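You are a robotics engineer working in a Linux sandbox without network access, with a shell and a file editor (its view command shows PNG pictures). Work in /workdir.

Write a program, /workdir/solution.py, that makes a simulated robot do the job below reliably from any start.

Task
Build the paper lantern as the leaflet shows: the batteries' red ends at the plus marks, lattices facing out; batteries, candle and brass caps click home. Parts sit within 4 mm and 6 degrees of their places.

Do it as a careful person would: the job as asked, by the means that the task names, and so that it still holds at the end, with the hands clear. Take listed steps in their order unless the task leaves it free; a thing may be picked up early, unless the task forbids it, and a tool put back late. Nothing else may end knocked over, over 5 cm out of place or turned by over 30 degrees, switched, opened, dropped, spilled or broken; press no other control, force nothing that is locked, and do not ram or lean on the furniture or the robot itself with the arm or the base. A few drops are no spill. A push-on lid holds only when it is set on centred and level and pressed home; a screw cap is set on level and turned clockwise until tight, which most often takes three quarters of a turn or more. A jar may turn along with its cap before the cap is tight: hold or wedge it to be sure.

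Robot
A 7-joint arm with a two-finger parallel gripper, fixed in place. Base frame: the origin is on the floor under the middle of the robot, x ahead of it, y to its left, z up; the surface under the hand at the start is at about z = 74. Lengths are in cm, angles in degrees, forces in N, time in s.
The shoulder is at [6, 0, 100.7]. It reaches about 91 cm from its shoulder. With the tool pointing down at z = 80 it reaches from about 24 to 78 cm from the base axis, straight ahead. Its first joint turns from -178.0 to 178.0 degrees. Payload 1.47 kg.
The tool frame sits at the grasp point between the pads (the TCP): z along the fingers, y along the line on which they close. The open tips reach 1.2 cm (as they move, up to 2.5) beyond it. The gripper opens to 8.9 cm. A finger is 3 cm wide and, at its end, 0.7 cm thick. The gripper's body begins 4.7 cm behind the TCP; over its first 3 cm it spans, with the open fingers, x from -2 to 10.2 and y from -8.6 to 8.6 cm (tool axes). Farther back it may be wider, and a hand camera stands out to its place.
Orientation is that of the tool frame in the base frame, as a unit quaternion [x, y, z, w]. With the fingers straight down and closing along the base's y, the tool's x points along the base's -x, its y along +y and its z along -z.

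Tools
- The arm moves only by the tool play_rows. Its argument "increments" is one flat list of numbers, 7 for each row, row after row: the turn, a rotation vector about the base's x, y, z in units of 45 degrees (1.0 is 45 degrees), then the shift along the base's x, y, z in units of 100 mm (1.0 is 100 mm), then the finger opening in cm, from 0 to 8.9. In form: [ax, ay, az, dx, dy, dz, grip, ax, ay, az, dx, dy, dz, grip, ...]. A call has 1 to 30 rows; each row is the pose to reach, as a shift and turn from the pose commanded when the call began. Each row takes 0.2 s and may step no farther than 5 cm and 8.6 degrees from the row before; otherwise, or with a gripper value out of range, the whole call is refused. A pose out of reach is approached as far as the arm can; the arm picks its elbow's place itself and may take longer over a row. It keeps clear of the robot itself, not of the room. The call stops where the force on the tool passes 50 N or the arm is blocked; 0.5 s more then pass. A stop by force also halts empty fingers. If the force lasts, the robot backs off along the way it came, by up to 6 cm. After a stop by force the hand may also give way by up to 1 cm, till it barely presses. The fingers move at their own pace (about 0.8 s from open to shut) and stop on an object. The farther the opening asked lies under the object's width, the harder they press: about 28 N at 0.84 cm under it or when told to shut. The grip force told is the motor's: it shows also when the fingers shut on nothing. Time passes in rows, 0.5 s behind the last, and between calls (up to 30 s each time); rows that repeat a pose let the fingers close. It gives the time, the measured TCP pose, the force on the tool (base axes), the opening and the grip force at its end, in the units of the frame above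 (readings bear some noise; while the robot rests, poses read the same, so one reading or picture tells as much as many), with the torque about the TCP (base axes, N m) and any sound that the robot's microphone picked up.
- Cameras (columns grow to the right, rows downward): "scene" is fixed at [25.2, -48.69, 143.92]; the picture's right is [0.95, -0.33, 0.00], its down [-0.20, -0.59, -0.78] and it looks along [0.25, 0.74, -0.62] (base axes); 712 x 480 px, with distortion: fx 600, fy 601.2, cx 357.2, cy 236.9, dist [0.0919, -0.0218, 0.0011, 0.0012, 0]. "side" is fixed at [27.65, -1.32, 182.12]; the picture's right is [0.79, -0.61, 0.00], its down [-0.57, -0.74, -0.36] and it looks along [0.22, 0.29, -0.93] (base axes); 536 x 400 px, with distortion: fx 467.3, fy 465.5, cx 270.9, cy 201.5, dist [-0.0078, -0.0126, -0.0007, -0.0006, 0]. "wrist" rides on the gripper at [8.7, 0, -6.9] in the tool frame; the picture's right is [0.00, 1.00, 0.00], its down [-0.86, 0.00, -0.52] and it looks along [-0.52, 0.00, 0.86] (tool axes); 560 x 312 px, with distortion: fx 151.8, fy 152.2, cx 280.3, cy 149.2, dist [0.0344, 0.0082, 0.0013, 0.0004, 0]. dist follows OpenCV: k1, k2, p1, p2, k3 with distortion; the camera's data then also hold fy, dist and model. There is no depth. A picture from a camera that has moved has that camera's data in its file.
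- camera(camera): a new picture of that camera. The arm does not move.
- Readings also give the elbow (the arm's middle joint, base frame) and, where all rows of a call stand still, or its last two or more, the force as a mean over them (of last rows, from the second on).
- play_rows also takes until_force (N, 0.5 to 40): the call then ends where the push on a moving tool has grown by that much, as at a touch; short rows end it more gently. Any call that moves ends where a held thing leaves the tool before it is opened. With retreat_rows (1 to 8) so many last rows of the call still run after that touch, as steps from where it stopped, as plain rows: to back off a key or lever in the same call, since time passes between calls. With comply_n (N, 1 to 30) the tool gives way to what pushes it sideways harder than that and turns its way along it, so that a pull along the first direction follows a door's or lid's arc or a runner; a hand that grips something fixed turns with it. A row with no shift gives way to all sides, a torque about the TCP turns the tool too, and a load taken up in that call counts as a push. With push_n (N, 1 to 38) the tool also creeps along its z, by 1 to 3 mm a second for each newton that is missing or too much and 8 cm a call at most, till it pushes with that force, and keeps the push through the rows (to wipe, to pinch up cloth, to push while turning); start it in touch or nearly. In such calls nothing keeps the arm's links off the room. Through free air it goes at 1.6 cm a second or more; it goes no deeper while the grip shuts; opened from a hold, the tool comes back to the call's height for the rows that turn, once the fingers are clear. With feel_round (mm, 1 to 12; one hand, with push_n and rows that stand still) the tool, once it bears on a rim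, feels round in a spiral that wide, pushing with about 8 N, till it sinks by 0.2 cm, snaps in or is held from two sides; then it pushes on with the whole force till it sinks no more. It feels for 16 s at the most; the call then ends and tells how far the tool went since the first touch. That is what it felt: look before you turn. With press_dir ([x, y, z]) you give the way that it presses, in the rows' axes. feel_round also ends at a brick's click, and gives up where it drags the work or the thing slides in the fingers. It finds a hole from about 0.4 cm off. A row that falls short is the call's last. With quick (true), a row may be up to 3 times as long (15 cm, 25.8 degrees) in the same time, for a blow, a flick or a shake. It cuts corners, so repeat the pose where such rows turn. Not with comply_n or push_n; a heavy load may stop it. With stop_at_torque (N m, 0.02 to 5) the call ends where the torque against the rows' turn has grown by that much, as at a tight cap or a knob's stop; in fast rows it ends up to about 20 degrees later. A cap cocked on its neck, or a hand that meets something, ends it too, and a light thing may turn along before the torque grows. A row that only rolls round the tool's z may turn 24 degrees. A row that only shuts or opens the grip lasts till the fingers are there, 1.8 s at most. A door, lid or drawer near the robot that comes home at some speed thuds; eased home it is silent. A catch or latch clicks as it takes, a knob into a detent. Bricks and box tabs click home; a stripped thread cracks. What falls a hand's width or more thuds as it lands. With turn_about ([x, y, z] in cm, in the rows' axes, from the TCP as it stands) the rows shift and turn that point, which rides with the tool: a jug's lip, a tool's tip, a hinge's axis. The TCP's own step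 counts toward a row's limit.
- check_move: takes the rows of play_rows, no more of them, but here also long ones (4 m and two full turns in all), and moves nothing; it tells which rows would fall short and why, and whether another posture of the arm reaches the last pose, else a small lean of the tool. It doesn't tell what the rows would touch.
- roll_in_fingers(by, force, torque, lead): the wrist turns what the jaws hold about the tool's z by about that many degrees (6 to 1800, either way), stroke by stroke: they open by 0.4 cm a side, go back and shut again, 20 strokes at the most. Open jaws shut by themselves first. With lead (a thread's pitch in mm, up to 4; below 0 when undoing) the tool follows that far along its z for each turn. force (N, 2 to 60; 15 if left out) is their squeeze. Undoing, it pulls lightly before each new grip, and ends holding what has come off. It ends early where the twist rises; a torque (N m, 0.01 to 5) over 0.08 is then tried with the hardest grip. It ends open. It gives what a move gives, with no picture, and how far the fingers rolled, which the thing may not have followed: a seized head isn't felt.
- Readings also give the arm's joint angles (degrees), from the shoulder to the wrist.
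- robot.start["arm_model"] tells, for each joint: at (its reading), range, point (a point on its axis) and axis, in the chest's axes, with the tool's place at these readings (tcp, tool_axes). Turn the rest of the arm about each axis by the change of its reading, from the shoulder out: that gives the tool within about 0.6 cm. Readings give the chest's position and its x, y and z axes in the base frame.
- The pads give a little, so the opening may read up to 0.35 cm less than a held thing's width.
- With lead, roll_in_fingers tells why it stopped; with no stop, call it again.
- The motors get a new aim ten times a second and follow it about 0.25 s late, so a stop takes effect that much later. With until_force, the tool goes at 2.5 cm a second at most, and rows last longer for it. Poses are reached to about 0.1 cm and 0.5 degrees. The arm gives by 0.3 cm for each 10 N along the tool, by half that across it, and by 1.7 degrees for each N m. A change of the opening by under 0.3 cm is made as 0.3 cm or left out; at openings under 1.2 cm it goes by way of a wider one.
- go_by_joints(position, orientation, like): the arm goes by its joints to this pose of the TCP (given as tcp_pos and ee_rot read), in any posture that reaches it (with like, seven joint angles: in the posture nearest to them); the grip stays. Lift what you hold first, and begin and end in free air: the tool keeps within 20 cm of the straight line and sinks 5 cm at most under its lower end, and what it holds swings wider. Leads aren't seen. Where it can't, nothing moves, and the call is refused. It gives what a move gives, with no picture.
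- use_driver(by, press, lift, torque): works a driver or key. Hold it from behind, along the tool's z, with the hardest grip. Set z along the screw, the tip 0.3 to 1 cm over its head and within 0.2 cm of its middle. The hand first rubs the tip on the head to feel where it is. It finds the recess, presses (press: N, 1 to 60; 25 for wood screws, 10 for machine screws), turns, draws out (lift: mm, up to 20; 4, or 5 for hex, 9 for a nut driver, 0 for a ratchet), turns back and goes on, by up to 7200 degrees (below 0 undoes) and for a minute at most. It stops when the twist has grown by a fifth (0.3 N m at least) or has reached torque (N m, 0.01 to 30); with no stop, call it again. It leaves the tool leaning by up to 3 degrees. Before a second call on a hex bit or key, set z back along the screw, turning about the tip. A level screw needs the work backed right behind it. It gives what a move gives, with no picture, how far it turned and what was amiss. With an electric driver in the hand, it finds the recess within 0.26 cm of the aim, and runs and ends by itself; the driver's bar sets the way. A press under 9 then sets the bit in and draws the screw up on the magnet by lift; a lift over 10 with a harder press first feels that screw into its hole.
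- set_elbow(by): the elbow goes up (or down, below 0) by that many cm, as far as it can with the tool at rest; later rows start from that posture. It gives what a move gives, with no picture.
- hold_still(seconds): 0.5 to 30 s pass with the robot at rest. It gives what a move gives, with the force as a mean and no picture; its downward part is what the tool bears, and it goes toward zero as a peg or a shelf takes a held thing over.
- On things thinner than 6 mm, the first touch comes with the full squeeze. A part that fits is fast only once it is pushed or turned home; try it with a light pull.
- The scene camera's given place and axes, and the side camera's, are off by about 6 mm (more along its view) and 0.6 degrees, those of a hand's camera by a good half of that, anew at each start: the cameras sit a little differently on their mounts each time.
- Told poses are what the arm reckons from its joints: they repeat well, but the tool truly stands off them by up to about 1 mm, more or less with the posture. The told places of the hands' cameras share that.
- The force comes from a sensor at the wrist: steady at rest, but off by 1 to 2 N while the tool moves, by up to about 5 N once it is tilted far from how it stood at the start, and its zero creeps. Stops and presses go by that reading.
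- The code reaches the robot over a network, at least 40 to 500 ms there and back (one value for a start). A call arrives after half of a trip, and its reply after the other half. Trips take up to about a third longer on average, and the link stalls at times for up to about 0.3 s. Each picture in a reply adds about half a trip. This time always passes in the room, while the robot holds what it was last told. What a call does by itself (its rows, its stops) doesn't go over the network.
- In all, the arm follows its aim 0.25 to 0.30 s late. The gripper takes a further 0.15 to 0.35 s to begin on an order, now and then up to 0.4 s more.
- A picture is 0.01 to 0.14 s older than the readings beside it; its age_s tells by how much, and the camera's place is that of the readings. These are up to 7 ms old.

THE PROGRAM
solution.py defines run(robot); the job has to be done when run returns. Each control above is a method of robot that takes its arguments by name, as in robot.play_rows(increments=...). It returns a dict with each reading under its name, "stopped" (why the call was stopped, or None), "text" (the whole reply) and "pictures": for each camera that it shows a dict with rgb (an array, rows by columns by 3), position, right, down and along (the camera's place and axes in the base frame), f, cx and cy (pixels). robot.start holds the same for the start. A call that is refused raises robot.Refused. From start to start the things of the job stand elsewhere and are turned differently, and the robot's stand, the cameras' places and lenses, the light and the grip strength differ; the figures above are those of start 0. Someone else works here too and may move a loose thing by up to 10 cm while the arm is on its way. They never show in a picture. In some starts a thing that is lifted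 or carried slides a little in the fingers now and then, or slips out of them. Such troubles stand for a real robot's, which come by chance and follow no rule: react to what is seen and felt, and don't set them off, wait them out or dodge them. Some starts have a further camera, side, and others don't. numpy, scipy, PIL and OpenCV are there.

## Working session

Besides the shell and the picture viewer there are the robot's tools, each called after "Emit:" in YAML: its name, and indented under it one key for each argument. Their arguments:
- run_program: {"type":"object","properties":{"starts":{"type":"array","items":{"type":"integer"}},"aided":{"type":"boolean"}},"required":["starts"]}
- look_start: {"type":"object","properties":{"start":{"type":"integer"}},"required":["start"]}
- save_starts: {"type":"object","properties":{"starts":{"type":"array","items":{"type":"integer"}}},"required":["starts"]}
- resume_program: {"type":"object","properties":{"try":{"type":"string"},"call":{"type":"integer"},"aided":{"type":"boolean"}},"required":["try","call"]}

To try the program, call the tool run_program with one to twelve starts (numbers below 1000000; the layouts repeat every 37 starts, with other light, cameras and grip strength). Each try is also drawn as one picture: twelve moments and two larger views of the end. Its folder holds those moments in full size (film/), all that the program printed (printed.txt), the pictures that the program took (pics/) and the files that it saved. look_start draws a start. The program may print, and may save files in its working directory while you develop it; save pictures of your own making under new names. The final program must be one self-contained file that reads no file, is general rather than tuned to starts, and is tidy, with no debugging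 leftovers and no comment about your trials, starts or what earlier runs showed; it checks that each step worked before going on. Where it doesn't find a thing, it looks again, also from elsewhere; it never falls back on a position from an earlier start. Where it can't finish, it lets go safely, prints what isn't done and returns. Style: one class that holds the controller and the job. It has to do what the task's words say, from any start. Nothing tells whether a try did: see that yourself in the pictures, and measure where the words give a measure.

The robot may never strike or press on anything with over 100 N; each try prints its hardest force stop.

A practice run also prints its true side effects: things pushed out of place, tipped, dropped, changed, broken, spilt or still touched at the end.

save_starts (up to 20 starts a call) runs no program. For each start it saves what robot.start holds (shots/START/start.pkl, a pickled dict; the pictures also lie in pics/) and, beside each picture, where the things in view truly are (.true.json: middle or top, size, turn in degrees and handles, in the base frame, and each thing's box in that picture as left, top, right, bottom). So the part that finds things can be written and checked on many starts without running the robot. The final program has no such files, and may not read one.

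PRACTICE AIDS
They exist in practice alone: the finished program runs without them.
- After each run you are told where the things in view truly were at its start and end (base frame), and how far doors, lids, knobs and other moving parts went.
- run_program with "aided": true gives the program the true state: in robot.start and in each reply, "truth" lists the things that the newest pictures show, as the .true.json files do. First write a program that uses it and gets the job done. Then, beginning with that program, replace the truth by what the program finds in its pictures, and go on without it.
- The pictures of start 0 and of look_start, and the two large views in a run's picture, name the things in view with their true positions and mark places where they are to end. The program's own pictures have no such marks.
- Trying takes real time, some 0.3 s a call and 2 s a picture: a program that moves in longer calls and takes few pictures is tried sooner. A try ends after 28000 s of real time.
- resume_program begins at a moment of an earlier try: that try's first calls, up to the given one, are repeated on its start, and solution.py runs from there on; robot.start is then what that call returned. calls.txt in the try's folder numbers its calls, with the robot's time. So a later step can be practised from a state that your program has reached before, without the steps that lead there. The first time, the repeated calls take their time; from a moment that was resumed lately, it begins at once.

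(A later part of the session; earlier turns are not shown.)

```bash
cd /workdir && cat src/c_fit.py src/d_find.py
```

```text
# ---------------------------------------------------------------- pictures

# How much redder and yellower than grey the table top is.
TABLE_HUE = np.array([0.27, 0.37])


def ramp(value, none, full):
    return np.clip((value - none) / (full - none), 0, 1)


def tones(rgb):
    """Redness, yellowness and lightness of each pixel, and of a sample of the bright ones clear of the fingers."""
    log = np.log(cv2.GaussianBlur(np.float32(rgb)[..., :3], (0, 0), 0.7) + 8)
    every = np.dstack([log[..., 0] - log[..., 1], log[..., 1] - log[..., 2], log.mean(2)])
    upper = every[:len(every) * 55 // 100:2, ::2].reshape(-1, 3)
    return every, upper[upper[:, 2] > np.percentile(upper[:, 2], 90) - 0.6]


def colour_cast(rgb):
    """The redness and yellowness of grey, from a wide view that shows mostly grey things and the table top."""
    hues, cast = tones(rgb)[1][:, :2], np.array([0.18, 0.23])
    for _ in range(3):
        cast = np.median(hues - np.outer((hues - cast).sum(1) > TABLE_HUE.sum() / 2, TABLE_HUE), axis=0)
    return cast


def materials(rgb, cast):
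    """How much each pixel looks like each material, whatever the light and the camera's cast."""
    every, bright = tones(rgb)
    tint = (bright[:, :2] - cast).sum(1)
    grey, board = bright[tint < 0.21], bright[tint > 0.39]
    white = np.clip(np.median(grey[:, :2], axis=0), cast - 0.05, cast + 0.05) if len(grey) > 300 else cast
    level = np.median((board if len(board) > 300 else bright)[:, 2])
    red, yellow, light = np.float32(every - (*white, level)).transpose(2, 0, 1)
    tint, woody = red + yellow, red - 0.75 * yellow - 0.06 * light
    return dict(
        grey=ramp(tint, 0.38, 0.22) * ramp(light, -1.2, -0.8), pale=ramp(tint, 0.38, 0.22) * ramp(light, -0.4, -0.2),
        table=ramp(tint, 0.3, 0.4) * ramp(woody, 0.1, 0.06) * ramp(light, -0.6, -0.4),
        wood=ramp(woody, 0.05, 0.1) * ramp(woody, 0.5, 0.4) * ramp(red, 0.1, 0.2),
        timber=ramp(red, 0.1, 0.25) * ramp(light, 0.1, -0.2),
        red=ramp(red - yellow, 0.3, 0.5), pink=ramp(red - yellow, 0.22, 0.45),
        dark=ramp(tint, 0.15, 0) * ramp(light, 0, -0.2),
        brass=ramp(yellow - red, 0.2, 0.4), flame=ramp(yellow - red, 0.08, 0.2) * ramp(yellow, 0.15, 0.3),
        cream=ramp(yellow, 0.02, 0.06) * ramp(yellow, 0.26, 0.18) * ramp(red, 0.15, 0.09) * ramp(light, 0, 0.3))


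def make_view(picture, tool, opening, cast):
    """A picture of the hand's camera, with all that is needed to measure in it."""
    axes = np.c_[picture["right"], picture["down"], picture["along"]]
    rgb = np.asarray(picture["rgb"])[..., :3].astype(np.float32)
    return SimpleNamespace(
        smooth=cv2.GaussianBlur(rgb, (0, 0), 0.5), tool=tool, opening=opening,
        materials={name: np.uint8(255 * share) for name, share in materials(rgb, cast).items()},
        told=pose(Rotation.from_matrix(axes).as_matrix(), picture["position"]), fix=np.eye(4),
        focal=np.array([picture["f"], picture.get("fy", picture["f"])], float),
        centre=np.array([picture["cx"], picture["cy"]], float),
        dist=np.array(picture.get("dist", np.zeros(5)), float), size=np.array(rgb.shape[1::-1]))


def camera_of(view):
    return view.told @ view.fix


def to_pixels(view, local):
    """Pixels of points given in the camera's frame; points out of sight go far outside."""
    depth = np.maximum(local[..., 2], 1e-3)
    x, y = local[..., 0] / depth, local[..., 1] / depth
    k1, k2, p1, p2, k3 = view.dist
    r2 = x * x + y * y
    limit = 1.5 * ((view.size / 2 / view.focal) ** 2).sum()
    near = np.minimum(r2, limit)
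    gain = 1 + near * (k1 + near * (k2 + near * k3))
    inside = r2 < limit
    u = x * gain + inside * (2 * p1 * x * y + p2 * (r2 + 2 * x * x))
    v = y * gain + inside * (p1 * (r2 + 2 * y * y) + 2 * p2 * x * y)
    return np.clip(np.stack([u, v], -1) * view.focal + view.centre, -3000, 3000)


def project(view, points):
    return to_pixels(view, apply(inverse(camera_of(view)), points))


def in_frame(view, pixels, margin=2):
    return ((pixels > margin) & (pixels < view.size - 1 - margin)).all(-1)


def sample(image, pixels):
    grid = np.ascontiguousarray(pixels, np.float32)
    table = grid.reshape(-1, grid.shape[-2], 2)
    values = cv2.remap(image, table, None, cv2.INTER_LINEAR, borderMode=cv2.BORDER_REPLICATE)
    return values.reshape(grid.shape[:-1] + image.shape[2:])


def hidden_from(eye, points, screens):
    """Which points lie behind any of the screens, given as (solids, pose)."""
    hidden = np.zeros(len(points), bool)
    ends = points + 0.25 * unit(eye - points)
    for solids, T in screens:
        back = inverse(T)
        hidden |= blocked(solids, apply(back, eye), apply(back, ends), 0.06)
    return hidden


def screens_for(view, model, T, others):
    """The hand and those of the other things that may stand between the camera and a model."""
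    eye = camera_of(view)[:3, 3]
    to = apply(T, model.middle) - eye
    screens = [(hand_solids(view.opening), view.tool)]
    for other in others:
        at = apply(other.pose, other.model.middle) - eye
        share = np.clip(at @ to / (to @ to), 0, 1)
        if np.linalg.norm(at - share * to) < other.model.radius + model.radius:
            screens.append((other.model.solids, other.pose))
    return screens


def visible_edges(view, model, T, others=()):
    """The numbers of the model's edge points that the view should show."""
    camera = camera_of(view)[:3, 3]
    eye = apply(inverse(T), camera)
    look = unit(eye - model.points)
    f1, f2 = (look * model.n1).sum(1), (look * model.n2).sum(1)
    shown = np.flatnonzero((f1 * f2 < 0) | (model.sharp & (f1 > 0.08) & (f2 > 0.08)))
    shown = shown[in_frame(view, project(view, apply(T, model.points[shown])), 4)]
    if len(shown):
        shown = shown[~blocked(model.solids, eye, model.points[shown] + 0.05 * look[shown], -0.01)]
        shown = shown[~hidden_from(camera, apply(T, model.points[shown]), screens_for(view, model, T, others))]
    return shown


CONTRAST = np.array([[0.3, 0.5, 0.2], [0.9, -0.9, 0], [0.3, 0.4, -0.7]], np.float32).T


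def edge_search(view, pixels, along, reach):
    """Offsets across each expected edge to the likeliest real edge, and that edge's strength."""
    across = along[:, ::-1] * (1, -1)
    offsets = np.arange(-np.ceil(reach) - 1, np.ceil(reach) + 1.01, 0.5)
    line = pixels[:, None] + offsets[None, :, None] * across[:, None]
    profile = sum(sample(view.smooth, line + k * along[:, None]) for k in (-1, 0, 1)) / 3
    profile = 6 * profile / np.sqrt(profile.mean(1, keepdims=True) + 15) @ CONTRAST
    slope = np.linalg.norm(profile[:, 2:] - profile[:, :-2], axis=2)
    before, at, after = slope[:, :-2], slope[:, 1:-1], slope[:, 2:]
    offsets = offsets[2:-2]
    merit = ((at >= before) & (at > after)) * at / (at + 4) * np.exp(-0.5 * (offsets / (0.7 * reach)) ** 2)
    rows, best = np.arange(len(pixels)), merit.argmax(1)
    before, at, after = before[rows, best], at[rows, best], after[rows, best]
    fine = 0.25 * (before - after) / np.minimum(before - 2 * at + after, -1e-6)
    return offsets[best] + np.clip(fine, -0.25, 0.25), np.where(merit[rows, best] > 0, at, 0), across


def edge_terms(view, model, T, shown, pivot, reach):
    """Per edge point: its miss in pixels, its length, its clearness and how part and camera move it."""
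    to_camera = inverse(camera_of(view))
    world = apply(T, model.points[shown])
    local = apply(to_camera, world)
    around = to_pixels(view, local[:, None] + 0.01 * np.eye(4, 3))
    pixels, lens = around[:, 3], (around[:, :3] - around[:, 3:]) / 0.01
    step = np.einsum("nji,nj->ni", lens, model.steps[shown] @ (to_camera @ T)[:3, :3].T)
    miss, strength, across = edge_search(view, pixels, unit(step), reach)
    pull = np.einsum("ni,nji->nj", across, lens)
    own = pull @ (to_camera @ pivot)[:3, :3]
    slopes = np.c_[own, np.radians(np.cross(apply(inverse(pivot), world), own)),
                   -pull, -np.radians(np.cross(local, pull))]
    return miss, np.minimum(np.linalg.norm(step, axis=1), 5), strength ** 2 / (strength ** 2 + 9), slopes


def fit(model, T, views, spread, others=(), reaches=(6, 4, 3, 2, 1.5, 1.5), pivot=None, camera_spread=None):
    """Moves a model until its edges lie on those in the views.

    spread says how far the pose may be off along and about the axes of the pivot.
    With camera_spread, the correction of the views' common camera is found too.
    """
    free = 6 if camera_spread is None else 12
    prior = np.diag(1 / np.r_[spread, camera_spread if free == 12 else []] ** 2)
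    pivot = T if pivot is None else pivot
    on_pivot, total, chosen = inverse(pivot) @ T, np.zeros(free), None
    for count, reach in enumerate(reaches):
        if count % 3 == 0:
            chosen = [(view, visible_edges(view, model, T, others)) for view in views]
            chosen = [(view, shown) for view, shown in chosen if len(shown)]
        if not chosen:
            return SimpleNamespace(model=model, pose=T, score=0.0, seen=0.0)
        miss, length, clear, J = map(np.concatenate, zip(
            *(edge_terms(view, model, T, shown, pivot, reach) for view, shown in chosen)))
        J, change = J[:, :free], np.zeros(free)
        for _ in range(4):
            weight = length * clear / (1 + ((miss - J @ change) / (0.3 * reach)) ** 2) ** 2 / reach ** 2
            normal = J.T @ (weight[:, None] * J) + prior
            change = np.linalg.solve(normal, J.T @ (weight * miss) - prior @ total)
        total += change
        pivot = pivot @ nudge(change[:6])
        T = pivot @ on_pivot
        if free == 12:
            fix = views[0].fix @ nudge(change[6:])
            for view in views:
                view.fix = fix
    agree = clear * np.exp(-0.5 * ((miss - J @ change) / 0.6) ** 2)
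    return SimpleNamespace(model=model, pose=T, score=(length * agree).sum() / length.sum(), seen=length.sum())


def colour_match(model, T, views, others=()):
    """How well the views show the model's colours at this pose, from 0 to 1."""
    points = apply(T, np.vstack([group for _, group in model.colours]))
    owner = np.repeat(np.arange(len(model.colours)), [len(group) for _, group in model.colours])
    total, weight = np.full(len(model.colours), 0.004), np.full(len(model.colours), 0.01)
    for view in views:
        eye, pixels = camera_of(view)[:3, 3], project(view, points)
        shown = in_frame(view, pixels) & ~hidden_from(eye, points, screens_for(view, model, T, others))
        trust = shown * (20 / np.linalg.norm(points - eye, axis=1)) ** 2
        for k, (material, _) in enumerate(model.colours):
            total[k] += trust[owner == k] @ sample(view.materials[material], pixels[owner == k]) / 255
            weight[k] += trust[owner == k].sum()
    return (total / weight).mean()


# ---------------------------------------------------------------- finding things

# Cells per cm in the maps of the table.
MAP_SCALE = 3
# How far a pose may be off, along and about three axes, in the different kinds of fit.
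ROUGH, LOOSE, RESTING = (0.7, 0.7, 0.4, 10, 10, 15), (0.4, 0.4, 0.3, 5, 5, 6), (0.4, 0.4, 0.02, 0.4, 0.4, 6)
FLAT, IN_RACK = (2, 2, 0.05, 0.2, 0.2, 5), (0.3, 0.3, 0.04, 1.5, 1.5, 2)
NUMBERS = itertools.count()


def thing(model, T, carrier=None):
    """Something on the table; one that sits in a carrier (a mat or the plinth) moves with it."""
    return SimpleNamespace(number=next(NUMBERS), model=model, pose=T, carrier=carrier,
                           lost=False, examined=False, views=[], haunts=[], shunned=[], failures=0, moves=0)


def middle_of(item):
    return apply(item.pose, item.model.middle)


def is_mat(item):
    return item.model.name in RACKED


def twin_near(model, T, reference):
    """The pose among those that look the same which is nearest to the reference."""
    R = T[:3, :3].T @ reference[:3, :3]
    roll = np.degrees(np.arctan2(R[1, 0] - R[0, 1], R[0, 0] + R[1, 1]))
    step = 360 / model.twins
    return T @ turn(Z, roll if model.twins == ROUND else step * round(roll / step))


def misfit(model, A, B):
    """How far any corner of a model is from one pose to the other."""
    return np.linalg.norm(apply(twin_near(model, A, B), model.corners) - apply(B, model.corners), axis=1).max()


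def is_large(model):
    return model.radius > 11


def on_table(model, T):
    """A large thing's pose, made level and put down on the table."""
    return flat(*T[:2, 3], TABLE - model.corners[:, 2].min(), bearing(T[:3, 0]))


def overlap(a, b):
    """Whether two things take up the same room."""
    cores = [(apply(inverse(q.pose) @ p.pose, np.vstack([group for _, group in p.model.colours])), q)
             for p, q in ((a, b), (b, a))]
    return any(depth_in(body, points).max() > -0.1 for points, q in cores for body in q.model.solids)


def ground_height(points, things):
    """The height of the table, mat or plinth under each point."""
    points = np.atleast_2d(points)
    height = np.full(len(points), TABLE)
    for item in things:
        if is_mat(item) or item.model is PLINTH:
            local = apply(inverse(item.pose), np.c_[points[:, :2], np.full(len(points), item.pose[2, 3] - 0.4)])
            height = np.where(depth_in(item.model.solids[0], local) > 0, np.maximum(height, item.pose[2, 3]), height)
    return height


def uncovered(view, others):
    """A mask of the pixels that show neither the hand nor a known thing other than a mat."""
    mask = np.ones(view.smooth.shape[:2], np.uint8)
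    screens = [(hand_solids(view.opening), view.tool)] + [(o.model.solids, o.pose) for o in others if not is_mat(o)]
    for solids, T in screens:
        to_camera = inverse(camera_of(view)) @ T
        for body in solids:
            local = apply(to_camera, body.skin)
            local = local[local[:, 2] > 0.5]
            if len(local) > 2:
                cv2.fillConvexPoly(mask, cv2.convexHull(np.round(to_pixels(view, local)).astype(np.int32)), 0)
    return cv2.erode(mask, np.ones((3, 3))).astype(np.float32)


def map_points(centre, half, height):
    steps = np.arange(-half, half, 1 / MAP_SCALE)
    x, y = np.meshgrid(centre[0] + steps, centre[1] + steps)
    return np.dstack([x, y, np.broadcast_to(height, x.shape)])


def overhead(views, points, names, others):
    """Maps of some materials at a grid of points, drawn from all views that show them."""
    maps = {name: np.full(points.shape[:2], 0.002, np.float32) for name in names}
    weight = np.full(points.shape[:2], 0.01, np.float32)
    for view in views:
        local = apply(inverse(camera_of(view)), points).astype(np.float32)
        pixels = to_pixels(view, local)
        trust = in_frame(view, pixels) * sample(uncovered(view, others), pixels) * 900 / (local ** 2).sum(2)
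        weight += trust
        for name in names:
            maps[name] += trust * sample(view.materials[name], pixels) / 255
    return {name: maps[name] / weight for name in names}


def table_outline(views, centre, half):
    """The corners of the table top, as far as the views show it."""
    points = map_points(centre, half, TABLE)
    maps = overhead(views, points, ("table", "pale"), [])
    top = cv2.morphologyEx((maps["table"] + maps["pale"] > 0.6).astype(np.uint8), cv2.MORPH_OPEN, np.ones((4, 4)))
    count, labels, stats, _ = cv2.connectedComponentsWithStats(top)
    if count < 2:
        return None
    found = points[labels == 1 + stats[1:, cv2.CC_STAT_AREA].argmax()]
    return cv2.convexHull(found[:, :2].astype(np.float32))


def proposals(model, views, others, table, centre, half, count):
    """The places and turns on the table where the views look most like the model's plan."""
    points = map_points(centre, half, TABLE)
    ground = ground_height(points.reshape(-1, 3), others).reshape(points.shape[:2])
    points[..., 2] = (TABLE if is_large(model) else ground) + model.plan_z
    names = {material for material, *_ in model.plan}
    maps = overhead(views, points, names, [other for other in others if "wood" in names or other.model is not PLINTH])
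    top = np.zeros(points.shape[:2], np.uint8)
    cv2.fillConvexPoly(top, np.round((table - points[0, 0, :2]) * MAP_SCALE).astype(np.int32), 1)
    in_reach = reach_to(points) < 88
    possible = cv2.dilate(top, np.ones((7, 7))) * (ground == TABLE if is_large(model) else in_reach)
    maps = {name: values * possible for name, values in maps.items()}
    size = max(np.hypot(np.abs(xs).max(), np.abs(ys).max()) for _, xs, ys, _ in model.plan)
    steps = np.arange(-np.ceil(size * MAP_SCALE), np.ceil(size * MAP_SCALE) + 1) / MAP_SCALE
    grid = np.dstack(np.meshgrid(steps, steps, 0))
    best, best_yaw = np.full(top.shape, -1.0), np.zeros(top.shape)
    whole = 360 if model in (BATTERY, LEAFLET) else 180
    for yaw in np.linspace(0, whole, int(whole * min(size, 10) / 50) + 1, endpoint=False):
        x, y, _ = apply(turn(Z, -yaw), grid).transpose(2, 0, 1)
        kernels = dict.fromkeys(maps, 0)
        for material, xs, ys, weight in model.plan:
            inside = (x >= xs[0]) & (x <= xs[1]) & (y >= ys[0]) & (y <= ys[1])
            kernels[material] = kernels[material] + weight * inside / inside.sum()
        score = sum(cv2.filter2D(maps[name], -1, kernels[name], borderType=cv2.BORDER_CONSTANT) for name in maps)
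        best_yaw[score > best] = yaw
        best = np.maximum(best, score)
    found = []
    while len(found) < count and best.max() > 0.3:
        at = np.unravel_index(best.argmax(), best.shape)
        found.append(flat(*points[at][:2], points[at][2] - model.plan_z, best_yaw[at]))
        best[np.linalg.norm(points[..., :2] - points[at][:2], axis=2) < max(1.5, min(size / 2.5, 8))] = -1
    return found


def judged(result, views, others):
    """Adds to a fit how well its colours agree, and its worth as a whole."""
    result.views, result.colour = views, colour_match(result.model, result.pose, views, others)
    result.worth = result.score * (0.25 + 0.75 * result.colour)
    return result


def heights_above(points, others):
    """How far each point lies above the table or whatever else is under it."""
    under = np.full(len(points), TABLE)
    for body in [placed(other.pose, body) for other in others for body in other.model.solids]:
        if np.linalg.norm((points - body.middle)[:, :2], axis=1).min() < body.radius:
            up = np.where(np.abs(body.planes[:, 2]) < 1e-9, 1e-9, body.planes[:, 2])
            z = -(points[:, :2] @ body.planes[:, :2].T + body.planes[:, 3]) / up
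            top, bottom = np.where(up > 0, z, np.inf).min(1), np.where(up < 0, z, -np.inf).max(1)
            under = np.where((top > bottom) & (top < points[:, 2] + 0.35), np.maximum(under, top), under)
    return points[:, 2] - under


def settled(model, T, others):
    """The pose to which a thing sinks and tips if it is let go just there."""
    middle = apply(T, model.middle)
    points = apply(T, np.vstack([model.points, model.corners]))
    tips = spots(np.arange(-8, 8.1, 0.5), np.arange(-8, 8.1, 0.5), [0])
    drops = (heights_above(points, others) + np.radians(tips) @ np.cross(points - middle, Z).T).min(1)
    k = np.argmax(drops - 1e-3 * np.abs(tips).sum(1))
    return shift(*(middle - drops[k] * Z)) @ nudge(np.r_[0, 0, 0, tips[k]]) @ shift(*-middle) @ T


def agreement(model, T, view, others):
    """How well one view shows a model's edges at this very pose."""
    return fit(model, T, [view], [0.01] * 6, others, (1.5,)).score


def fit_level(model, T, views, spread, others, reaches=(4, 3, 2, 1.5)):
    """A judged fit; the spread is given for the base's axes through the model's middle."""
    return judged(fit(model, T, views, spread, others, reaches, shift(*apply(T, model.middle))), views, others)


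def best_of(results):
    return max(results, key=lambda result: result.worth)


def fits_round(model, T, views, spread, others, radii, yaws=(0,)):
    """Fits that start on rings round a pose, and turned from it about the vertical."""
    return [fit_level(model, T @ shift(*by) @ turn(T[2, :3], yaw), views, spread, others, (5, 4, 3, 2, 1.5, 1.5))
            for radius in radii for by in ring(radius, 0, 4 if radius else 1) for yaw in yaws]


def locate(model, T, views, others):
    """Measures a loose thing: the fit is shaken out of false minima, then set on what carries it."""
    best = fit_level(model, T, views, LOOSE, others)
    for _ in range(3):
        sight = unit(apply(best.pose, model.middle) - camera_of(views[-1])[:3, 3])
        rival = best_of(fit_level(model, moved(best.pose, by * axis), views, LOOSE, others)
                        for axis in (*best.pose[:3, :3].T, sight) for by in (-0.9, -0.45, 0.45, 0.9))
        best, gain = best_of([best, rival]), rival.worth - best.worth
        if gain < 0.03:
            break
    resting = best_of(fit_level(model, settled(model, moved(best.pose, -by * sight), others), views, RESTING, others)
                      for by in (0, 0.6))
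    resting = fit_level(model, settled(model, resting.pose, others), views, RESTING, others)
    return resting if resting.worth > 0.88 * best.worth and resting.seen > 0.6 * best.seen else best


def rolled_right(result, others):
    """The fit of a post with its grooves turned the way that accounts for the most edges."""
    rivals = [fit_level(POST, result.pose @ turn(Z, roll), result.views, RESTING, others) for roll in range(0, 360, 90)]
    return max(rivals, key=lambda rival: (rival.score - 0.4) * rival.seen)


def identify(model, plan, views, others):
    """The best fit among all the ways in which the model may rest under a plan's pose."""
    spread, reaches = (FLAT, (8, 6, 4, 3, 2)) if is_large(model) else (ROUGH, (5, 3, 2))
    tried = [fit_level(model, plan @ lie, views, spread, others, reaches) for lie in model.lies]
    tried.sort(key=lambda result: -result.worth)
    best = best_of(fit_level(model, result.pose, views, spread, others, (3, 2, 1.5, 1.5)) for result in tried[:3])
    return best if is_large(model) else locate(model, best.pose, views, others)


def reconsidered(result, start, others):
    """A fit, or a better one among the other ways in which the thing may rest there or where it was expected."""
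    for _ in range(3):
        rival = identify(result.model, plan_under(start, others), result.views, others)
        result = rival if rival.worth > 1.03 * result.worth else result
        if result.score > 0.7 or np.linalg.norm((middle_of(result) - middle_of(start))[:2]) < 0.12:
            break
        start = result
    return rolled_right(result, others) if result.model is POST else result


def convincing(result):
    """Whether a fit shows enough of the model, and that well enough, to be the thing itself."""
    large = is_large(result.model)
    least = 0.2 if large else 0.3 if result.model in (CAP, CANDLE) else 0.44
    like = result.worth > least and result.colour > (0.25 if large else 0.35)
    pale_rail = result.model is RAIL and result.score > 0.62 and result.colour > 0.2
    return (like or pale_rail) and result.seen > 18 * min(result.model.radius, 6)


def search(model, views, others, table, centre, half, wanted):
    """Up to so many things of one model that the views show and that are not among the others."""
    found = []
    for plan in proposals(model, views, others, table, centre, half, wanted + 3):
        near = sorted(views, key=lambda view: -len(visible_edges(view, model, plan @ model.lies[0], others))
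                      / np.linalg.norm(camera_of(view)[:3, 3] - plan[:3, 3]))[:3]
        found.append(identify(model, plan, near, others))
    chosen = []
    for result in sorted(filter(convincing, found), key=lambda r: -r.worth):
        if not any(overlap(result, other) for other in chosen + list(others) if other.model is model):
            chosen.append(result)
    return chosen[:wanted]


def plan_under(item, others):
    """The pose of the plan that belongs to a resting thing."""
    middle = middle_of(item)
    lengthwise = item.pose[:3, 2 if item.model.twins == ROUND or item.model is POST else 0]
    return flat(*middle[:2], ground_height(middle, others)[0], bearing(lengthwise))
```

```bash
cd /workdir && cat src/a_geom.py; cat build.py; ls dev; ls
```

```text
"""Builds the paper lantern.

Lengths are in cm, angles in degrees and forces in N. A pose is a 4 x 4 matrix.
Every part has a model made of convex solids. The models are fitted to the edges
in the pictures, and they keep the hand clear of everything that has been seen.
"""
import contextlib
import itertools
import re
from types import SimpleNamespace

import cv2
import numpy as np
from scipy.spatial import ConvexHull, cKDTree
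from scipy.spatial.transform import Rotation

X, Y, Z = np.eye(3)
inverse = np.linalg.inv


# ---------------------------------------------------------------- poses

def unit(v):
    v = np.asarray(v, float)
    return v / np.maximum(np.linalg.norm(v, axis=-1, keepdims=True), 1e-12)


def pose(rotation=None, place=(0, 0, 0)):
    T = np.eye(4)
    if rotation is not None:
        T[:3, :3] = rotation
    T[:3, 3] = place
    return T


def shift(x=0.0, y=0.0, z=0.0):
    return pose(None, (x, y, z))


def turn(axis, angle):
    return pose(Rotation.from_rotvec(unit(axis) * np.radians(angle)).as_matrix())


def moved(T, by):
    return shift(*by) @ T


def nudge(v):
    """The pose given by a shift and a rotation vector in degrees."""
    return pose(Rotation.from_rotvec(np.radians(v[3:])).as_matrix(), v[:3])


def apply(T, points):
    return np.asarray(points, float) @ T[:3, :3].T + T[:3, 3]


def rotation_between(A, B):
    """The rotation vector, in degrees and base axes, that leads from A to B."""
    return np.degrees(Rotation.from_matrix(B[:3, :3] @ A[:3, :3].T).as_rotvec())


def apart(A, B):
    """The distance and the angle between two poses."""
    return np.linalg.norm(A[:3, 3] - B[:3, 3]), np.linalg.norm(rotation_between(A, B))


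def blend(A, B, share):
    T = nudge(np.r_[0, 0, 0, share * rotation_between(A, B)]) @ A
    T[:3, 3] = A[:3, 3] + share * (B[:3, 3] - A[:3, 3])
    return T


def bearing(v):
    return np.degrees(np.arctan2(v[1], v[0]))


def angle_between(a, b):
    return np.degrees(np.arccos(np.clip(unit(a) @ unit(b), -1, 1)))


def flat(x, y, z, yaw):
    return shift(x, y, z) @ turn(Z, yaw)


def hand_pose(place, heading, pitch=0.0):
    """Fingers down with the camera towards the heading; pitch swings the fingers that way."""
    return flat(*place, heading) @ turn(X, 180) @ turn(Y, pitch)


# ---------------------------------------------------------------- shapes

def along_edge(a, b, spacing):
    count = max(1, round(np.linalg.norm(b - a) / spacing))
    return a + (np.arange(count)[:, None] + 0.5) / count * (b - a)


def solid(corners):
    """A convex solid: its planes, its edges with the normals on either side, and points on them."""
    corners = np.unique(np.round(np.asarray(corners, float), 6), axis=0)
    hull = ConvexHull(corners)
    edges = []
    for face, others in enumerate(hull.neighbors):
        for k, other in enumerate(others):
            n1, n2 = hull.equations[face, :3], hull.equations[other, :3]
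            if other > face and n1 @ n2 < 0.99999:
                edges.append((*corners[np.delete(hull.simplices[face], k)], n1, n2))
    _, distinct = np.unique(np.round(hull.equations, 3) + 0.0, axis=0, return_index=True)
    middle = (corners.min(0) + corners.max(0)) / 2
    corners = corners[hull.vertices]
    return SimpleNamespace(corners=corners, planes=hull.equations[distinct], edges=edges, middle=middle,
                           radius=np.linalg.norm(corners - middle, axis=1).max(),
                           skin=np.vstack([corners] + [along_edge(a, b, 0.5) for a, b, _, _ in edges]))


def block(xs, ys, zs):
    """A box; a single number stands for that much to either side."""
    spans = [(-s, s) if np.isscalar(s) else s for s in (xs, ys, zs)]
    return solid(list(itertools.product(*spans)))


def ring(radius, z, count=24):
    a = np.arange(count) * 2 * np.pi / count
    return np.c_[radius * np.cos(a), radius * np.sin(a), np.full(count, z)]


def lathe(profile, count=24):
    """A round solid about z, from pairs of radius and height."""
    return solid(np.vstack([ring(r, z, count) for r, z in profile]))


def placed(T, body):
    return SimpleNamespace(planes=body.planes @ inverse(T), middle=apply(T, body.middle), radius=body.radius)


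def loop(points, normal):
    """A closed line drawn on a face."""
    points = np.asarray(points, float)
    return [(a, b, normal, normal) for a, b in zip(points, np.roll(points, -1, 0))]


def band(radius, z):
    """A line drawn round a cylinder."""
    starts = ring(radius, z)
    ends = np.roll(starts, -1, 0)
    normals = unit((starts + ends) * (1, 1, 0))
    return list(zip(starts, ends, normals, normals))


def square(x, y, z, half):
    return [(x - half, y - half, z), (x + half, y - half, z), (x + half, y + half, z), (x - half, y + half, z)]


def depth_in(body, points):
    """How far points lie inside a solid; below zero outside."""
    return -(points @ body.planes[:, :3].T + body.planes[:, 3]).max(-1)


def shape(name, solids, marks=(), plain=(), spacing=0.3, middle=None, **traits):
    """A model, with points spread along the edges that its solids leave in the open.

    marks are further edges; plain solids take up room but have no edges worth looking for.
    """
    rows = []
    for owner, edges in [(body, body.edges) for body in solids] + [(None, marks)]:
        for a, b, n1, n2 in edges:
            points = along_edge(a, b, spacing)
            free = np.ones(len(points), bool)
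            for body in solids:
                if owner is not None and body is not owner:
                    for n, m in ((n1, n2), (n2, n1)):
                        free &= depth_in(body, points + 0.01 * (n - unit(m - (m @ n) * n))) < 0
            sharp = owner is None or n1 @ n2 < 0.7
            rows += [np.r_[p, (b - a) / len(points), n1, n2, sharp] for p in points[free]]
    rows = np.array(rows)
    solids = [*solids, *plain]
    corners = np.vstack([body.corners for body in solids])
    middle = (corners.min(0) + corners.max(0)) / 2 if middle is None else np.array(middle, float)
    return SimpleNamespace(name=name, solids=solids, corners=corners, middle=middle,
                           radius=np.linalg.norm(corners - middle, axis=1).max(),
                           points=rows[:, :3], steps=rows[:, 3:6], n1=rows[:, 6:9], n2=rows[:, 9:12],
                           sharp=rows[:, 12] > 0, **traits)


def joined(base, parts):
    """A model with the edges and solids of further ones, given as (model, pose), added to it."""
    whole, parts = SimpleNamespace(**vars(base)), [(base, np.eye(4)), *parts]
    whole.solids = [placed(T, body) for model, T in parts for body in model.solids]
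    whole.points = np.vstack([apply(T, model.points) for model, T in parts])
    whole.sharp = np.concatenate([model.sharp for model, _ in parts])
    for name in ("steps", "n1", "n2"):
        setattr(whole, name, np.vstack([getattr(model, name) @ T[:3, :3].T for model, T in parts]))
    whole.radius = np.linalg.norm(whole.points - base.middle, axis=1).max()
    return whole


def blocked(solids, eye, points, grow=0.0):
    """Which points the solids hide from the eye; all in the solids' frame."""
    rays = points - eye
    lengths = np.linalg.norm(rays, axis=1)
    rays = rays / lengths[:, None]
    hidden = np.zeros(len(points), bool)
    for body in solids:
        to = body.middle - eye
        near = np.flatnonzero((to @ to - (rays @ to) ** 2 < (body.radius + 2 * abs(grow)) ** 2) & ~hidden)
        if len(near):
            rate = rays[near] @ body.planes[:, :3].T
            rate[np.abs(rate) < 1e-9] = 1e-9
            t = (grow - body.planes[:, :3] @ eye - body.planes[:, 3]) / rate
            enter = np.where(rate < 0, t, 0).max(1)
            leave = np.minimum(np.where(rate > 0, t, np.inf).min(1), lengths[near])
            hidden[near] = enter < leave
    return hidden


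"usage: build.py final | build.py [stop=NAME] [resume=RUN:CALL]"
import sys,glob
src=''.join(open(f).read() for f in sorted(glob.glob('/workdir/src/*.py')))
if sys.argv[1:]==['final']:
    out=[]
    for l in src.split('\n'):
        if l.endswith('#DEV'): continue
        if l.endswith('#DEDENT'): l=l[4:-len('  #DEDENT')]
        out.append(l)
    src='\n'.join(out)
else:
    c=dict(a.split('=') for a in sys.argv[1:])
    if 'resume' in c: r,n=c['resume'].split(':'); c['resume']=(r,int(n))
    src+=f'\nCONFIG={c!r}\n'+open('/workdir/dev/hook.py').read()
compile(src,'solution.py','exec'); open('/workdir/solution.py','w').write(src); print(len(src.split('\n')),'lines')
b1.py
b2.py
b3.py
b4.py
b5.py
base.py
bench.py
cal0.pkl
cal7.pkl
e1.py
e2.py
e3.py
e4.py
e5.py
e6.py
ed.py
exp_deep.py
hook.py
leaf.py
left.py
lg.sh
lib.py
lib_old.py
lint.py
m1.py
m2.py
m3.py
m4.py
p23.py
p24.py
p25.py
p26.py
p27.py
p28.py
p29.py
p30.py
p31.py
p32.py
p33.py
p34.py
p35.py
p36.py
p37.py
pics.py
rep.py
show.py
st.py
t1.py
t10.py
t11.py
t12.py
t13.py
t14.py
t15.py
t16.py
t17.py
t18.py
t19.py
t2.py
t20.py
t21.py
t22.py
t23.py
t24.py
t25.py
t26.py
t27.py
t28.py
t29.py
t3.py
t30.py
t31.py
t32.py
t33.py
t34.py
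t35.py
t36.py
t37.py
t38.py
t39.py
t4.py
t40.py
t41.py
t42.py
t43.py
t44.py
t45.py
t46.py
t5.py
t6.py
t7.py
t8.py
t9.py
tr.py
build.py
dev
final_028.py
pics
runs
shots
solution.py
src
src_021
src_022
src_024
src_025
src_026
src_027
src_030
src_031
src_031b
src_032
start0
tl.py
v
```

```bash
cd /workdir && cat dev/hook.py | head -120; cat dev/lib.py; cat dev/ed.py; ls runs | tail -15
```

```text
# ================================================================ DEV ONLY
import pickle as _pk, time as _tm, os as _os, json as _js, traceback as _tb, io as _io
np.set_printoptions(precision=2, suppress=True, linewidth=220)
def vec(T): return np.r_[T[:3,3],np.degrees(Rotation.from_matrix(T[:3,:3]).as_rotvec())]
_NAMED = {m.name: m for m, _ in STOCK}
_NAMED.update({f'{n}#{k}': w for n, ws in WAYS.items() for k, w in enumerate(ws)})
_TRUE = {'battery': 'lantern battery', 'post': 'grooved post', 'rail': 'top rail', 'roof': 'lantern roof', 'plinth': 'lantern plinth', 'lantern': 'lantern plinth', 'cream panel': 'cream lattice panel', 'red panel': 'red lattice panel'}
_IDS = {id(v): k for k, v in _NAMED.items()}
def _pic(path):
    p = _js.load(open(path + '.json')); p['rgb'] = cv2.imread(path + '.png')[..., ::-1].copy(); return p
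def _view(meta):
    if '/pics/' in meta['path']:
        import glob; want = meta['tool'][:3, 3] + meta['tool'][:3, :3] @ CAMERA_PLACE
        meta['path'] = min(glob.glob(_os.path.dirname(meta['path']) + '/*wrist.json'), key=lambda f: np.linalg.norm(_js.load(open(f))['position'] - want))[:-5]
    v = make_view(_pic(meta['path']), meta['tool'], meta['opening'], meta.get('cast', np.array([.18, .23]))); v.cast = meta.get('cast', np.array([.18, .23])); v.fix = meta['fix']; v.path = meta['path']; return v
def _meta(v): return dict(path=v.path, tool=v.tool, opening=v.opening, fix=v.fix, cast=v.cast)
class _P(_pk.Pickler):
    def persistent_id(s, o):
        if id(o) in _IDS: return _IDS[id(o)]
        if isinstance(o, SimpleNamespace) and hasattr(o, 'smooth'): return _pk.dumps(_meta(o)).hex()
class _U(_pk.Unpickler):
    cache = {}
    def persistent_load(s, k):
        if k in _NAMED: return _NAMED[k]
        if k not in s.cache: s.cache[k] = _view(_pk.loads(bytes.fromhex(k)))
        return s.cache[k]
class _Robot:
    def __init__(s, r, n=0): s.r = r; s.n = n; s.start = r.start; s.Refused = r.Refused; s.f = open('calls.log', 'w', buffering=1); s.truth = []; s.tf = open('truth.log', 'w', buffering=1)
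    def __getattr__(s, name):
        def call(**kw):
            d = getattr(s.r, name)(**kw); s.n += 1
            if name == 'camera' and d.get('truth') is not None:
                s.truth = d['truth']['things'] if isinstance(d['truth'], dict) else d['truth']
                print(s.n, _js.dumps([[t['name'], t.get('centre'), t.get('yaw'), t.get('tilt')] for t in s.truth]), file=s.tf)
            inc = kw.get('increments'); o = {k: v for k, v in kw.items() if k != 'increments'}
            extra = [l for l in d['text'].split('\n') if l.split(':')[0] not in ('time', 'tcp_pos', 'ee_rot', 'ft_force', 'ft_torque', 'grip_width', 'finger_force', 'joint angles', 'elbow', 'chest position', 'chest axes', "joints allow a turn about the tool's z of")]
            print(s.n, d.get('time'), name, f'{len(inc)//7}r g{inc[-1]:.1f}' if inc else '', o or '', d.get('tcp_pos'), 'F', d.get('ft_force'), 'T', d.get('ft_torque'), 'w', d.get('grip_width'), d.get('finger_force'), np.round(d.get('joint angles', [])).astype(int).tolist(), ' | '.join(extra)[:260] if name != 'camera' else '', file=s.f)
            return d
        return call
class _Dev(LanternBuilder):
    def seen(s, v, picture):
        if True:
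            v.cast = np.median(s.casts, 0)
            _os.makedirs('mine', exist_ok=True); v.path = f'{_os.getcwd()}/mine/{s.robot.n:03d}_wrist'; p = dict(picture)
            cv2.imwrite(v.path + '.png', np.asarray(p.pop('rgb'))[..., 2::-1]); _js.dump({k: np.asarray(x).tolist() for k, x in p.items()}, open(v.path + '.json', 'w'))
    def note(s, tag, r, *rest):
        head = f'{s.robot.n} {s.reply["time"]:.0f}s {tag}'
        if r is not None:
            s.k += 1; head += f' #{s.k} {r.model.name} s{r.score:.2f} c{r.colour:.2f} n{r.seen:.0f} at{apply(r.pose, r.model.middle)}'
            name = _TRUE.get(r.model.name); mid = apply(r.pose, (r.model.corners.min(0) + r.model.corners.max(0)) / 2 if r.model is POST else r.model.middle)
            near = min([t for t in s.robot.truth if t['name'] == name], key=lambda t: np.linalg.norm(mid - t['centre']), default=None)
            if near:
                e = mid - near['centre']; lw = r.pose[:3, 2 if r.model is BATTERY else 0]
                head += f' err{e} yaw{(bearing(lw) - near["yaw"] + 45) % 90 - 45:.0f} t{near["tilt"]}'
            _pk.dump(dict(k=s.k, n=s.robot.n, tag=tag, model=r.model.name, pose=r.pose, views=[_meta(v) for v in r.views], things=[(t.model.name, t.pose, t.lost) for t in s.things]), s.fits); s.fits.flush()
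        print(head, *rest, file=s.log)
        if tag.isupper() and s.shown < 6: s.shown += 1; print(head[:60], *rest[:1])
    def checkpoint(s, name):
        with open(f'ck_{s.robot.n}.pkl', 'wb') as f: _P(f).dump({k: v for k, v in s.__dict__.items() if k not in ('robot', 'log', 'fits', 'reply', 'base', 'shown')})
        s.note('--- ' + name, None, f'cpu {_tm.process_time():.0f}')
        if name == CONFIG.get('stop'): raise SystemExit
        if CONFIG.get('collect'):
            out = []
            for t in sorted([t for t in s.things if t.carrier is None and not is_large(t.model)], key=lambda t: bearing(middle_of(t) - SHOULDER)):
                vs = []
                try:
                    for k in range(3): vs.append(s.look_at(middle_of(t), 15 + t.model.radius / 2, earlier=vs))
                except RuntimeError as e: s.note('TROUBLE', None, e)
                out.append((t, vs))
            with open('collect.pkl', 'wb') as f: _P(f).dump((s.things, s.table, out))
            raise SystemExit
def run(robot):
    global NUMBERS
    n = 0
    if CONFIG.get('resume'): n = CONFIG['resume'][1]
    b = _Dev(_Robot(robot, n)); b.k = b.shown = 0; b.base = n; b.log = open('log.txt', 'w', buffering=1); b.fits = open('fits.pkl', 'wb')
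    if n:
        b.__dict__.update(_U(open(f'/workdir/runs/{CONFIG["resume"][0]}/ck_{n}.pkl', 'rb')).load()); NUMBERS = itertools.count(1000 + n * 10)
    try: b.run(); b.note('END', None, f'cpu {_tm.process_time():.0f}')
    except SystemExit: pass
    except Exception: print(_tb.format_exc()[-900:]); print(_tb.format_exc(), file=b.log)
import sys,glob,pickle; sys.path.insert(0,'/workdir')
for _f in sorted(glob.glob('/workdir/src/*.py'))+['/workdir/dev/hook.py']: exec(compile(open(_f).read(),_f,'exec'))
from tl import save,up,tile,load,truth
np.set_printoptions(precision=2,suppress=True,linewidth=170)
def oldlog(run):
    out=[]
    for p in pickle.load(open(f'/workdir/runs/{run}/log.pkl','rb')):
        w=p['f']<200
        v=make_view(p,pose(p['R'],p['p']),p['g']); v.name=p['name']; v.wrist=w; v.truth=p.get('truth'); out.append(v)
    return out
def rundir(r): return sorted(glob.glob(f'/workdir/runs/{r}*'),key=len)[0]
def fits(r):
    out={}; f=open(rundir(r)+'/fits.pkl','rb')
    while True:
        try: d=pickle.load(f)
        except EOFError: return out
        out[d['k']]=d
def ck(r,n):
    b=ck0(r,n)
    for t in b.things: t.__dict__.setdefault("shunned",[]); t.__dict__.setdefault("haunts",[]); t.__dict__.setdefault("examined",True)
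    return b
def ck0(r,n):
    b=LanternBuilder.__new__(LanternBuilder); b.__dict__.update(_U(open(f'{rundir(r)}/ck_{n}.pkl','rb')).load()); b.note=lambda *a:None; b.__dict__.setdefault('casts',[np.array([.18,.23])]); return b
def world(d): 
    out=[thing(_NAMED[n],T) for n,T,lost in d['things'] if not lost]
    return out
def draw(view,items,k=4,others=(),pad=14,box=None,gam=.8):
    pts=[]
    for m,T in items:
        sh=visible_edges(view,m,T,others); pts.append(project(view,apply(T,m.points[sh])))
    P=np.vstack(pts) if pts else np.zeros((0,2))
    if box is None:
        Q=P if len(P) else project(view,apply(items[0][1],items[0][0].corners))
        lo=np.clip(Q.min(0)-pad,0,view.size-20).astype(int);hi=np.clip(Q.max(0)+pad,lo+20,view.size).astype(int)
    else: lo,hi=np.array(box[:2]),np.array(box[2:])
    if k>20: k=k/max(hi-lo)
    im=up((255*(view.smooth[lo[1]:hi[1],lo[0]:hi[0]].clip(0,255)/255)**gam).astype(np.uint8),k)
    for u in P: cv2.circle(im,tuple(np.round(((u-lo+.5)*k-.5)*16).astype(int)),13,(0,255,255),-1,cv2.LINE_AA,4)
    return im
def plane(v,T,r1,r2,k,grid=1.):
    "picture of the xy plane of T"
    a,b=np.meshgrid(np.arange(r1[0],r1[1],1/k),np.arange(r2[1],r2[0],-1/k))
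    m=project(v,apply(T,np.dstack([a,b,0*a]))).astype(np.float32)
    im=cv2.remap(v.smooth,m,None,cv2.INTER_CUBIC).clip(0,255);im=(255*(im/255)**.7).astype(np.uint8)
    for x in np.arange(np.ceil(r1[0]/grid),r1[1]/grid)*grid:
        for y in np.arange(np.ceil(r2[0]/grid),r2[1]/grid)*grid: cv2.circle(im,(int(round((x-r1[0])*k)),int(round((r2[1]-y)*k))),2 if x%1==0 and y%1==0 else 1,(0,255,255) if x and y else (255,0,255),-1)
    return im
def rayd(v,uv):
    K=np.array([[v.focal[0],0,v.centre[0]],[0,v.focal[1],v.centre[1]],[0,0,1]])
    n=cv2.undistortPointsIter(np.array(uv,float).reshape(-1,1,2),K,v.dist,None,None,(3,50,1e-9))[:,0]
    return unit(np.c_[n,np.ones(len(n))]@camera_of(v)[:3,:3].T)
def onz(v,uv,z):
    d=rayd(v,uv);c=camera_of(v)[:3,3];return c+d*((z-c[2])/d[:,2:])
def picview(run,n,b,opening=0.5):
    path=f'{rundir(run)}/pics/{n:03d}_wrist'; p=_pic(path); v=make_view(p,np.eye(4),opening,np.median(getattr(b,'casts',[[.18,.23]]),0)); v.tool=v.told@inverse(b.camera); v.fix=b.fix; v.path=path; return v
def sub(f,a,b,n=1):
    f='/workdir/'+(f if '/' in f else 'src/'+f+('' if f.endswith('.py') else '.py')); s=open(f).read(); assert a in s,(f,a[:80]); open(f,'w').write(s.replace(a,b,n))
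def between(f,a,b,new):
    f='/workdir/'+(f if '/' in f else 'src/'+f+('' if f.endswith('.py') else '.py')); s=open(f).read(); i=s.index(a); j=s.index(b,i) if b else len(s); open(f,'w').write(s[:i]+new+s[j:])
031_start80
031_start81
031_start82
033_start63
033_start76
033_start83
033_start84
033_start85
033_start86
033_start87
033_start88
033_start89
033_start90
033_start91
033_start92
```

```bash
cd /workdir; cat dev/t39.py
```

```text
"perturbed layouts: t39.py SEED RUN..."
exec(open('/workdir/dev/t16.py').read())
rng=np.random.default_rng(int(sys.argv[1]))
for run in sys.argv[2:]:
    n=min(int(f.split('_')[-1][:-4]) for f in glob.glob(rundir(run)+'/ck_*')); b=ck(run,n); pl=b.plinth
    d=np.r_[rng.uniform(-2,3,2),0]*(int(sys.argv[1])>0)
    for t in b.things: t.pose=moved(t.pose,d)
    b.table=b.table+d[:2].astype(np.float32)
    if int(sys.argv[1]): pl.pose=pl.pose@turn(Z,90*rng.integers(4)+rng.uniform(-12,12))
    res=[]
    for name,seats in leaflet_steps():
        m=seats[0].model
        while seats:
            loose=[t for t in b.things if t.model is m and t.carrier is not pl]
            if not loose: break
            for t in loose: t.examined=True
            t=b.choose(seats)
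            if m in (BATTERY,CANDLE,CAP) and not __import__('os').environ.get('ALL'): p=None
            else:
                txt,p=chain(t,seats,pl,b.things,b.table)
                if p is None or p.cost>5 or 'stage' in txt: res.append(txt)
            seat=p.seat if p else seats[0]; t.pose=pl.pose@seat.pose; t.carrier=pl; seats.remove(seat)
    print(run[-7:],f'r{reach_to(pl.pose[:3,3]):.0f}','; '.join(res),flush=True)
```

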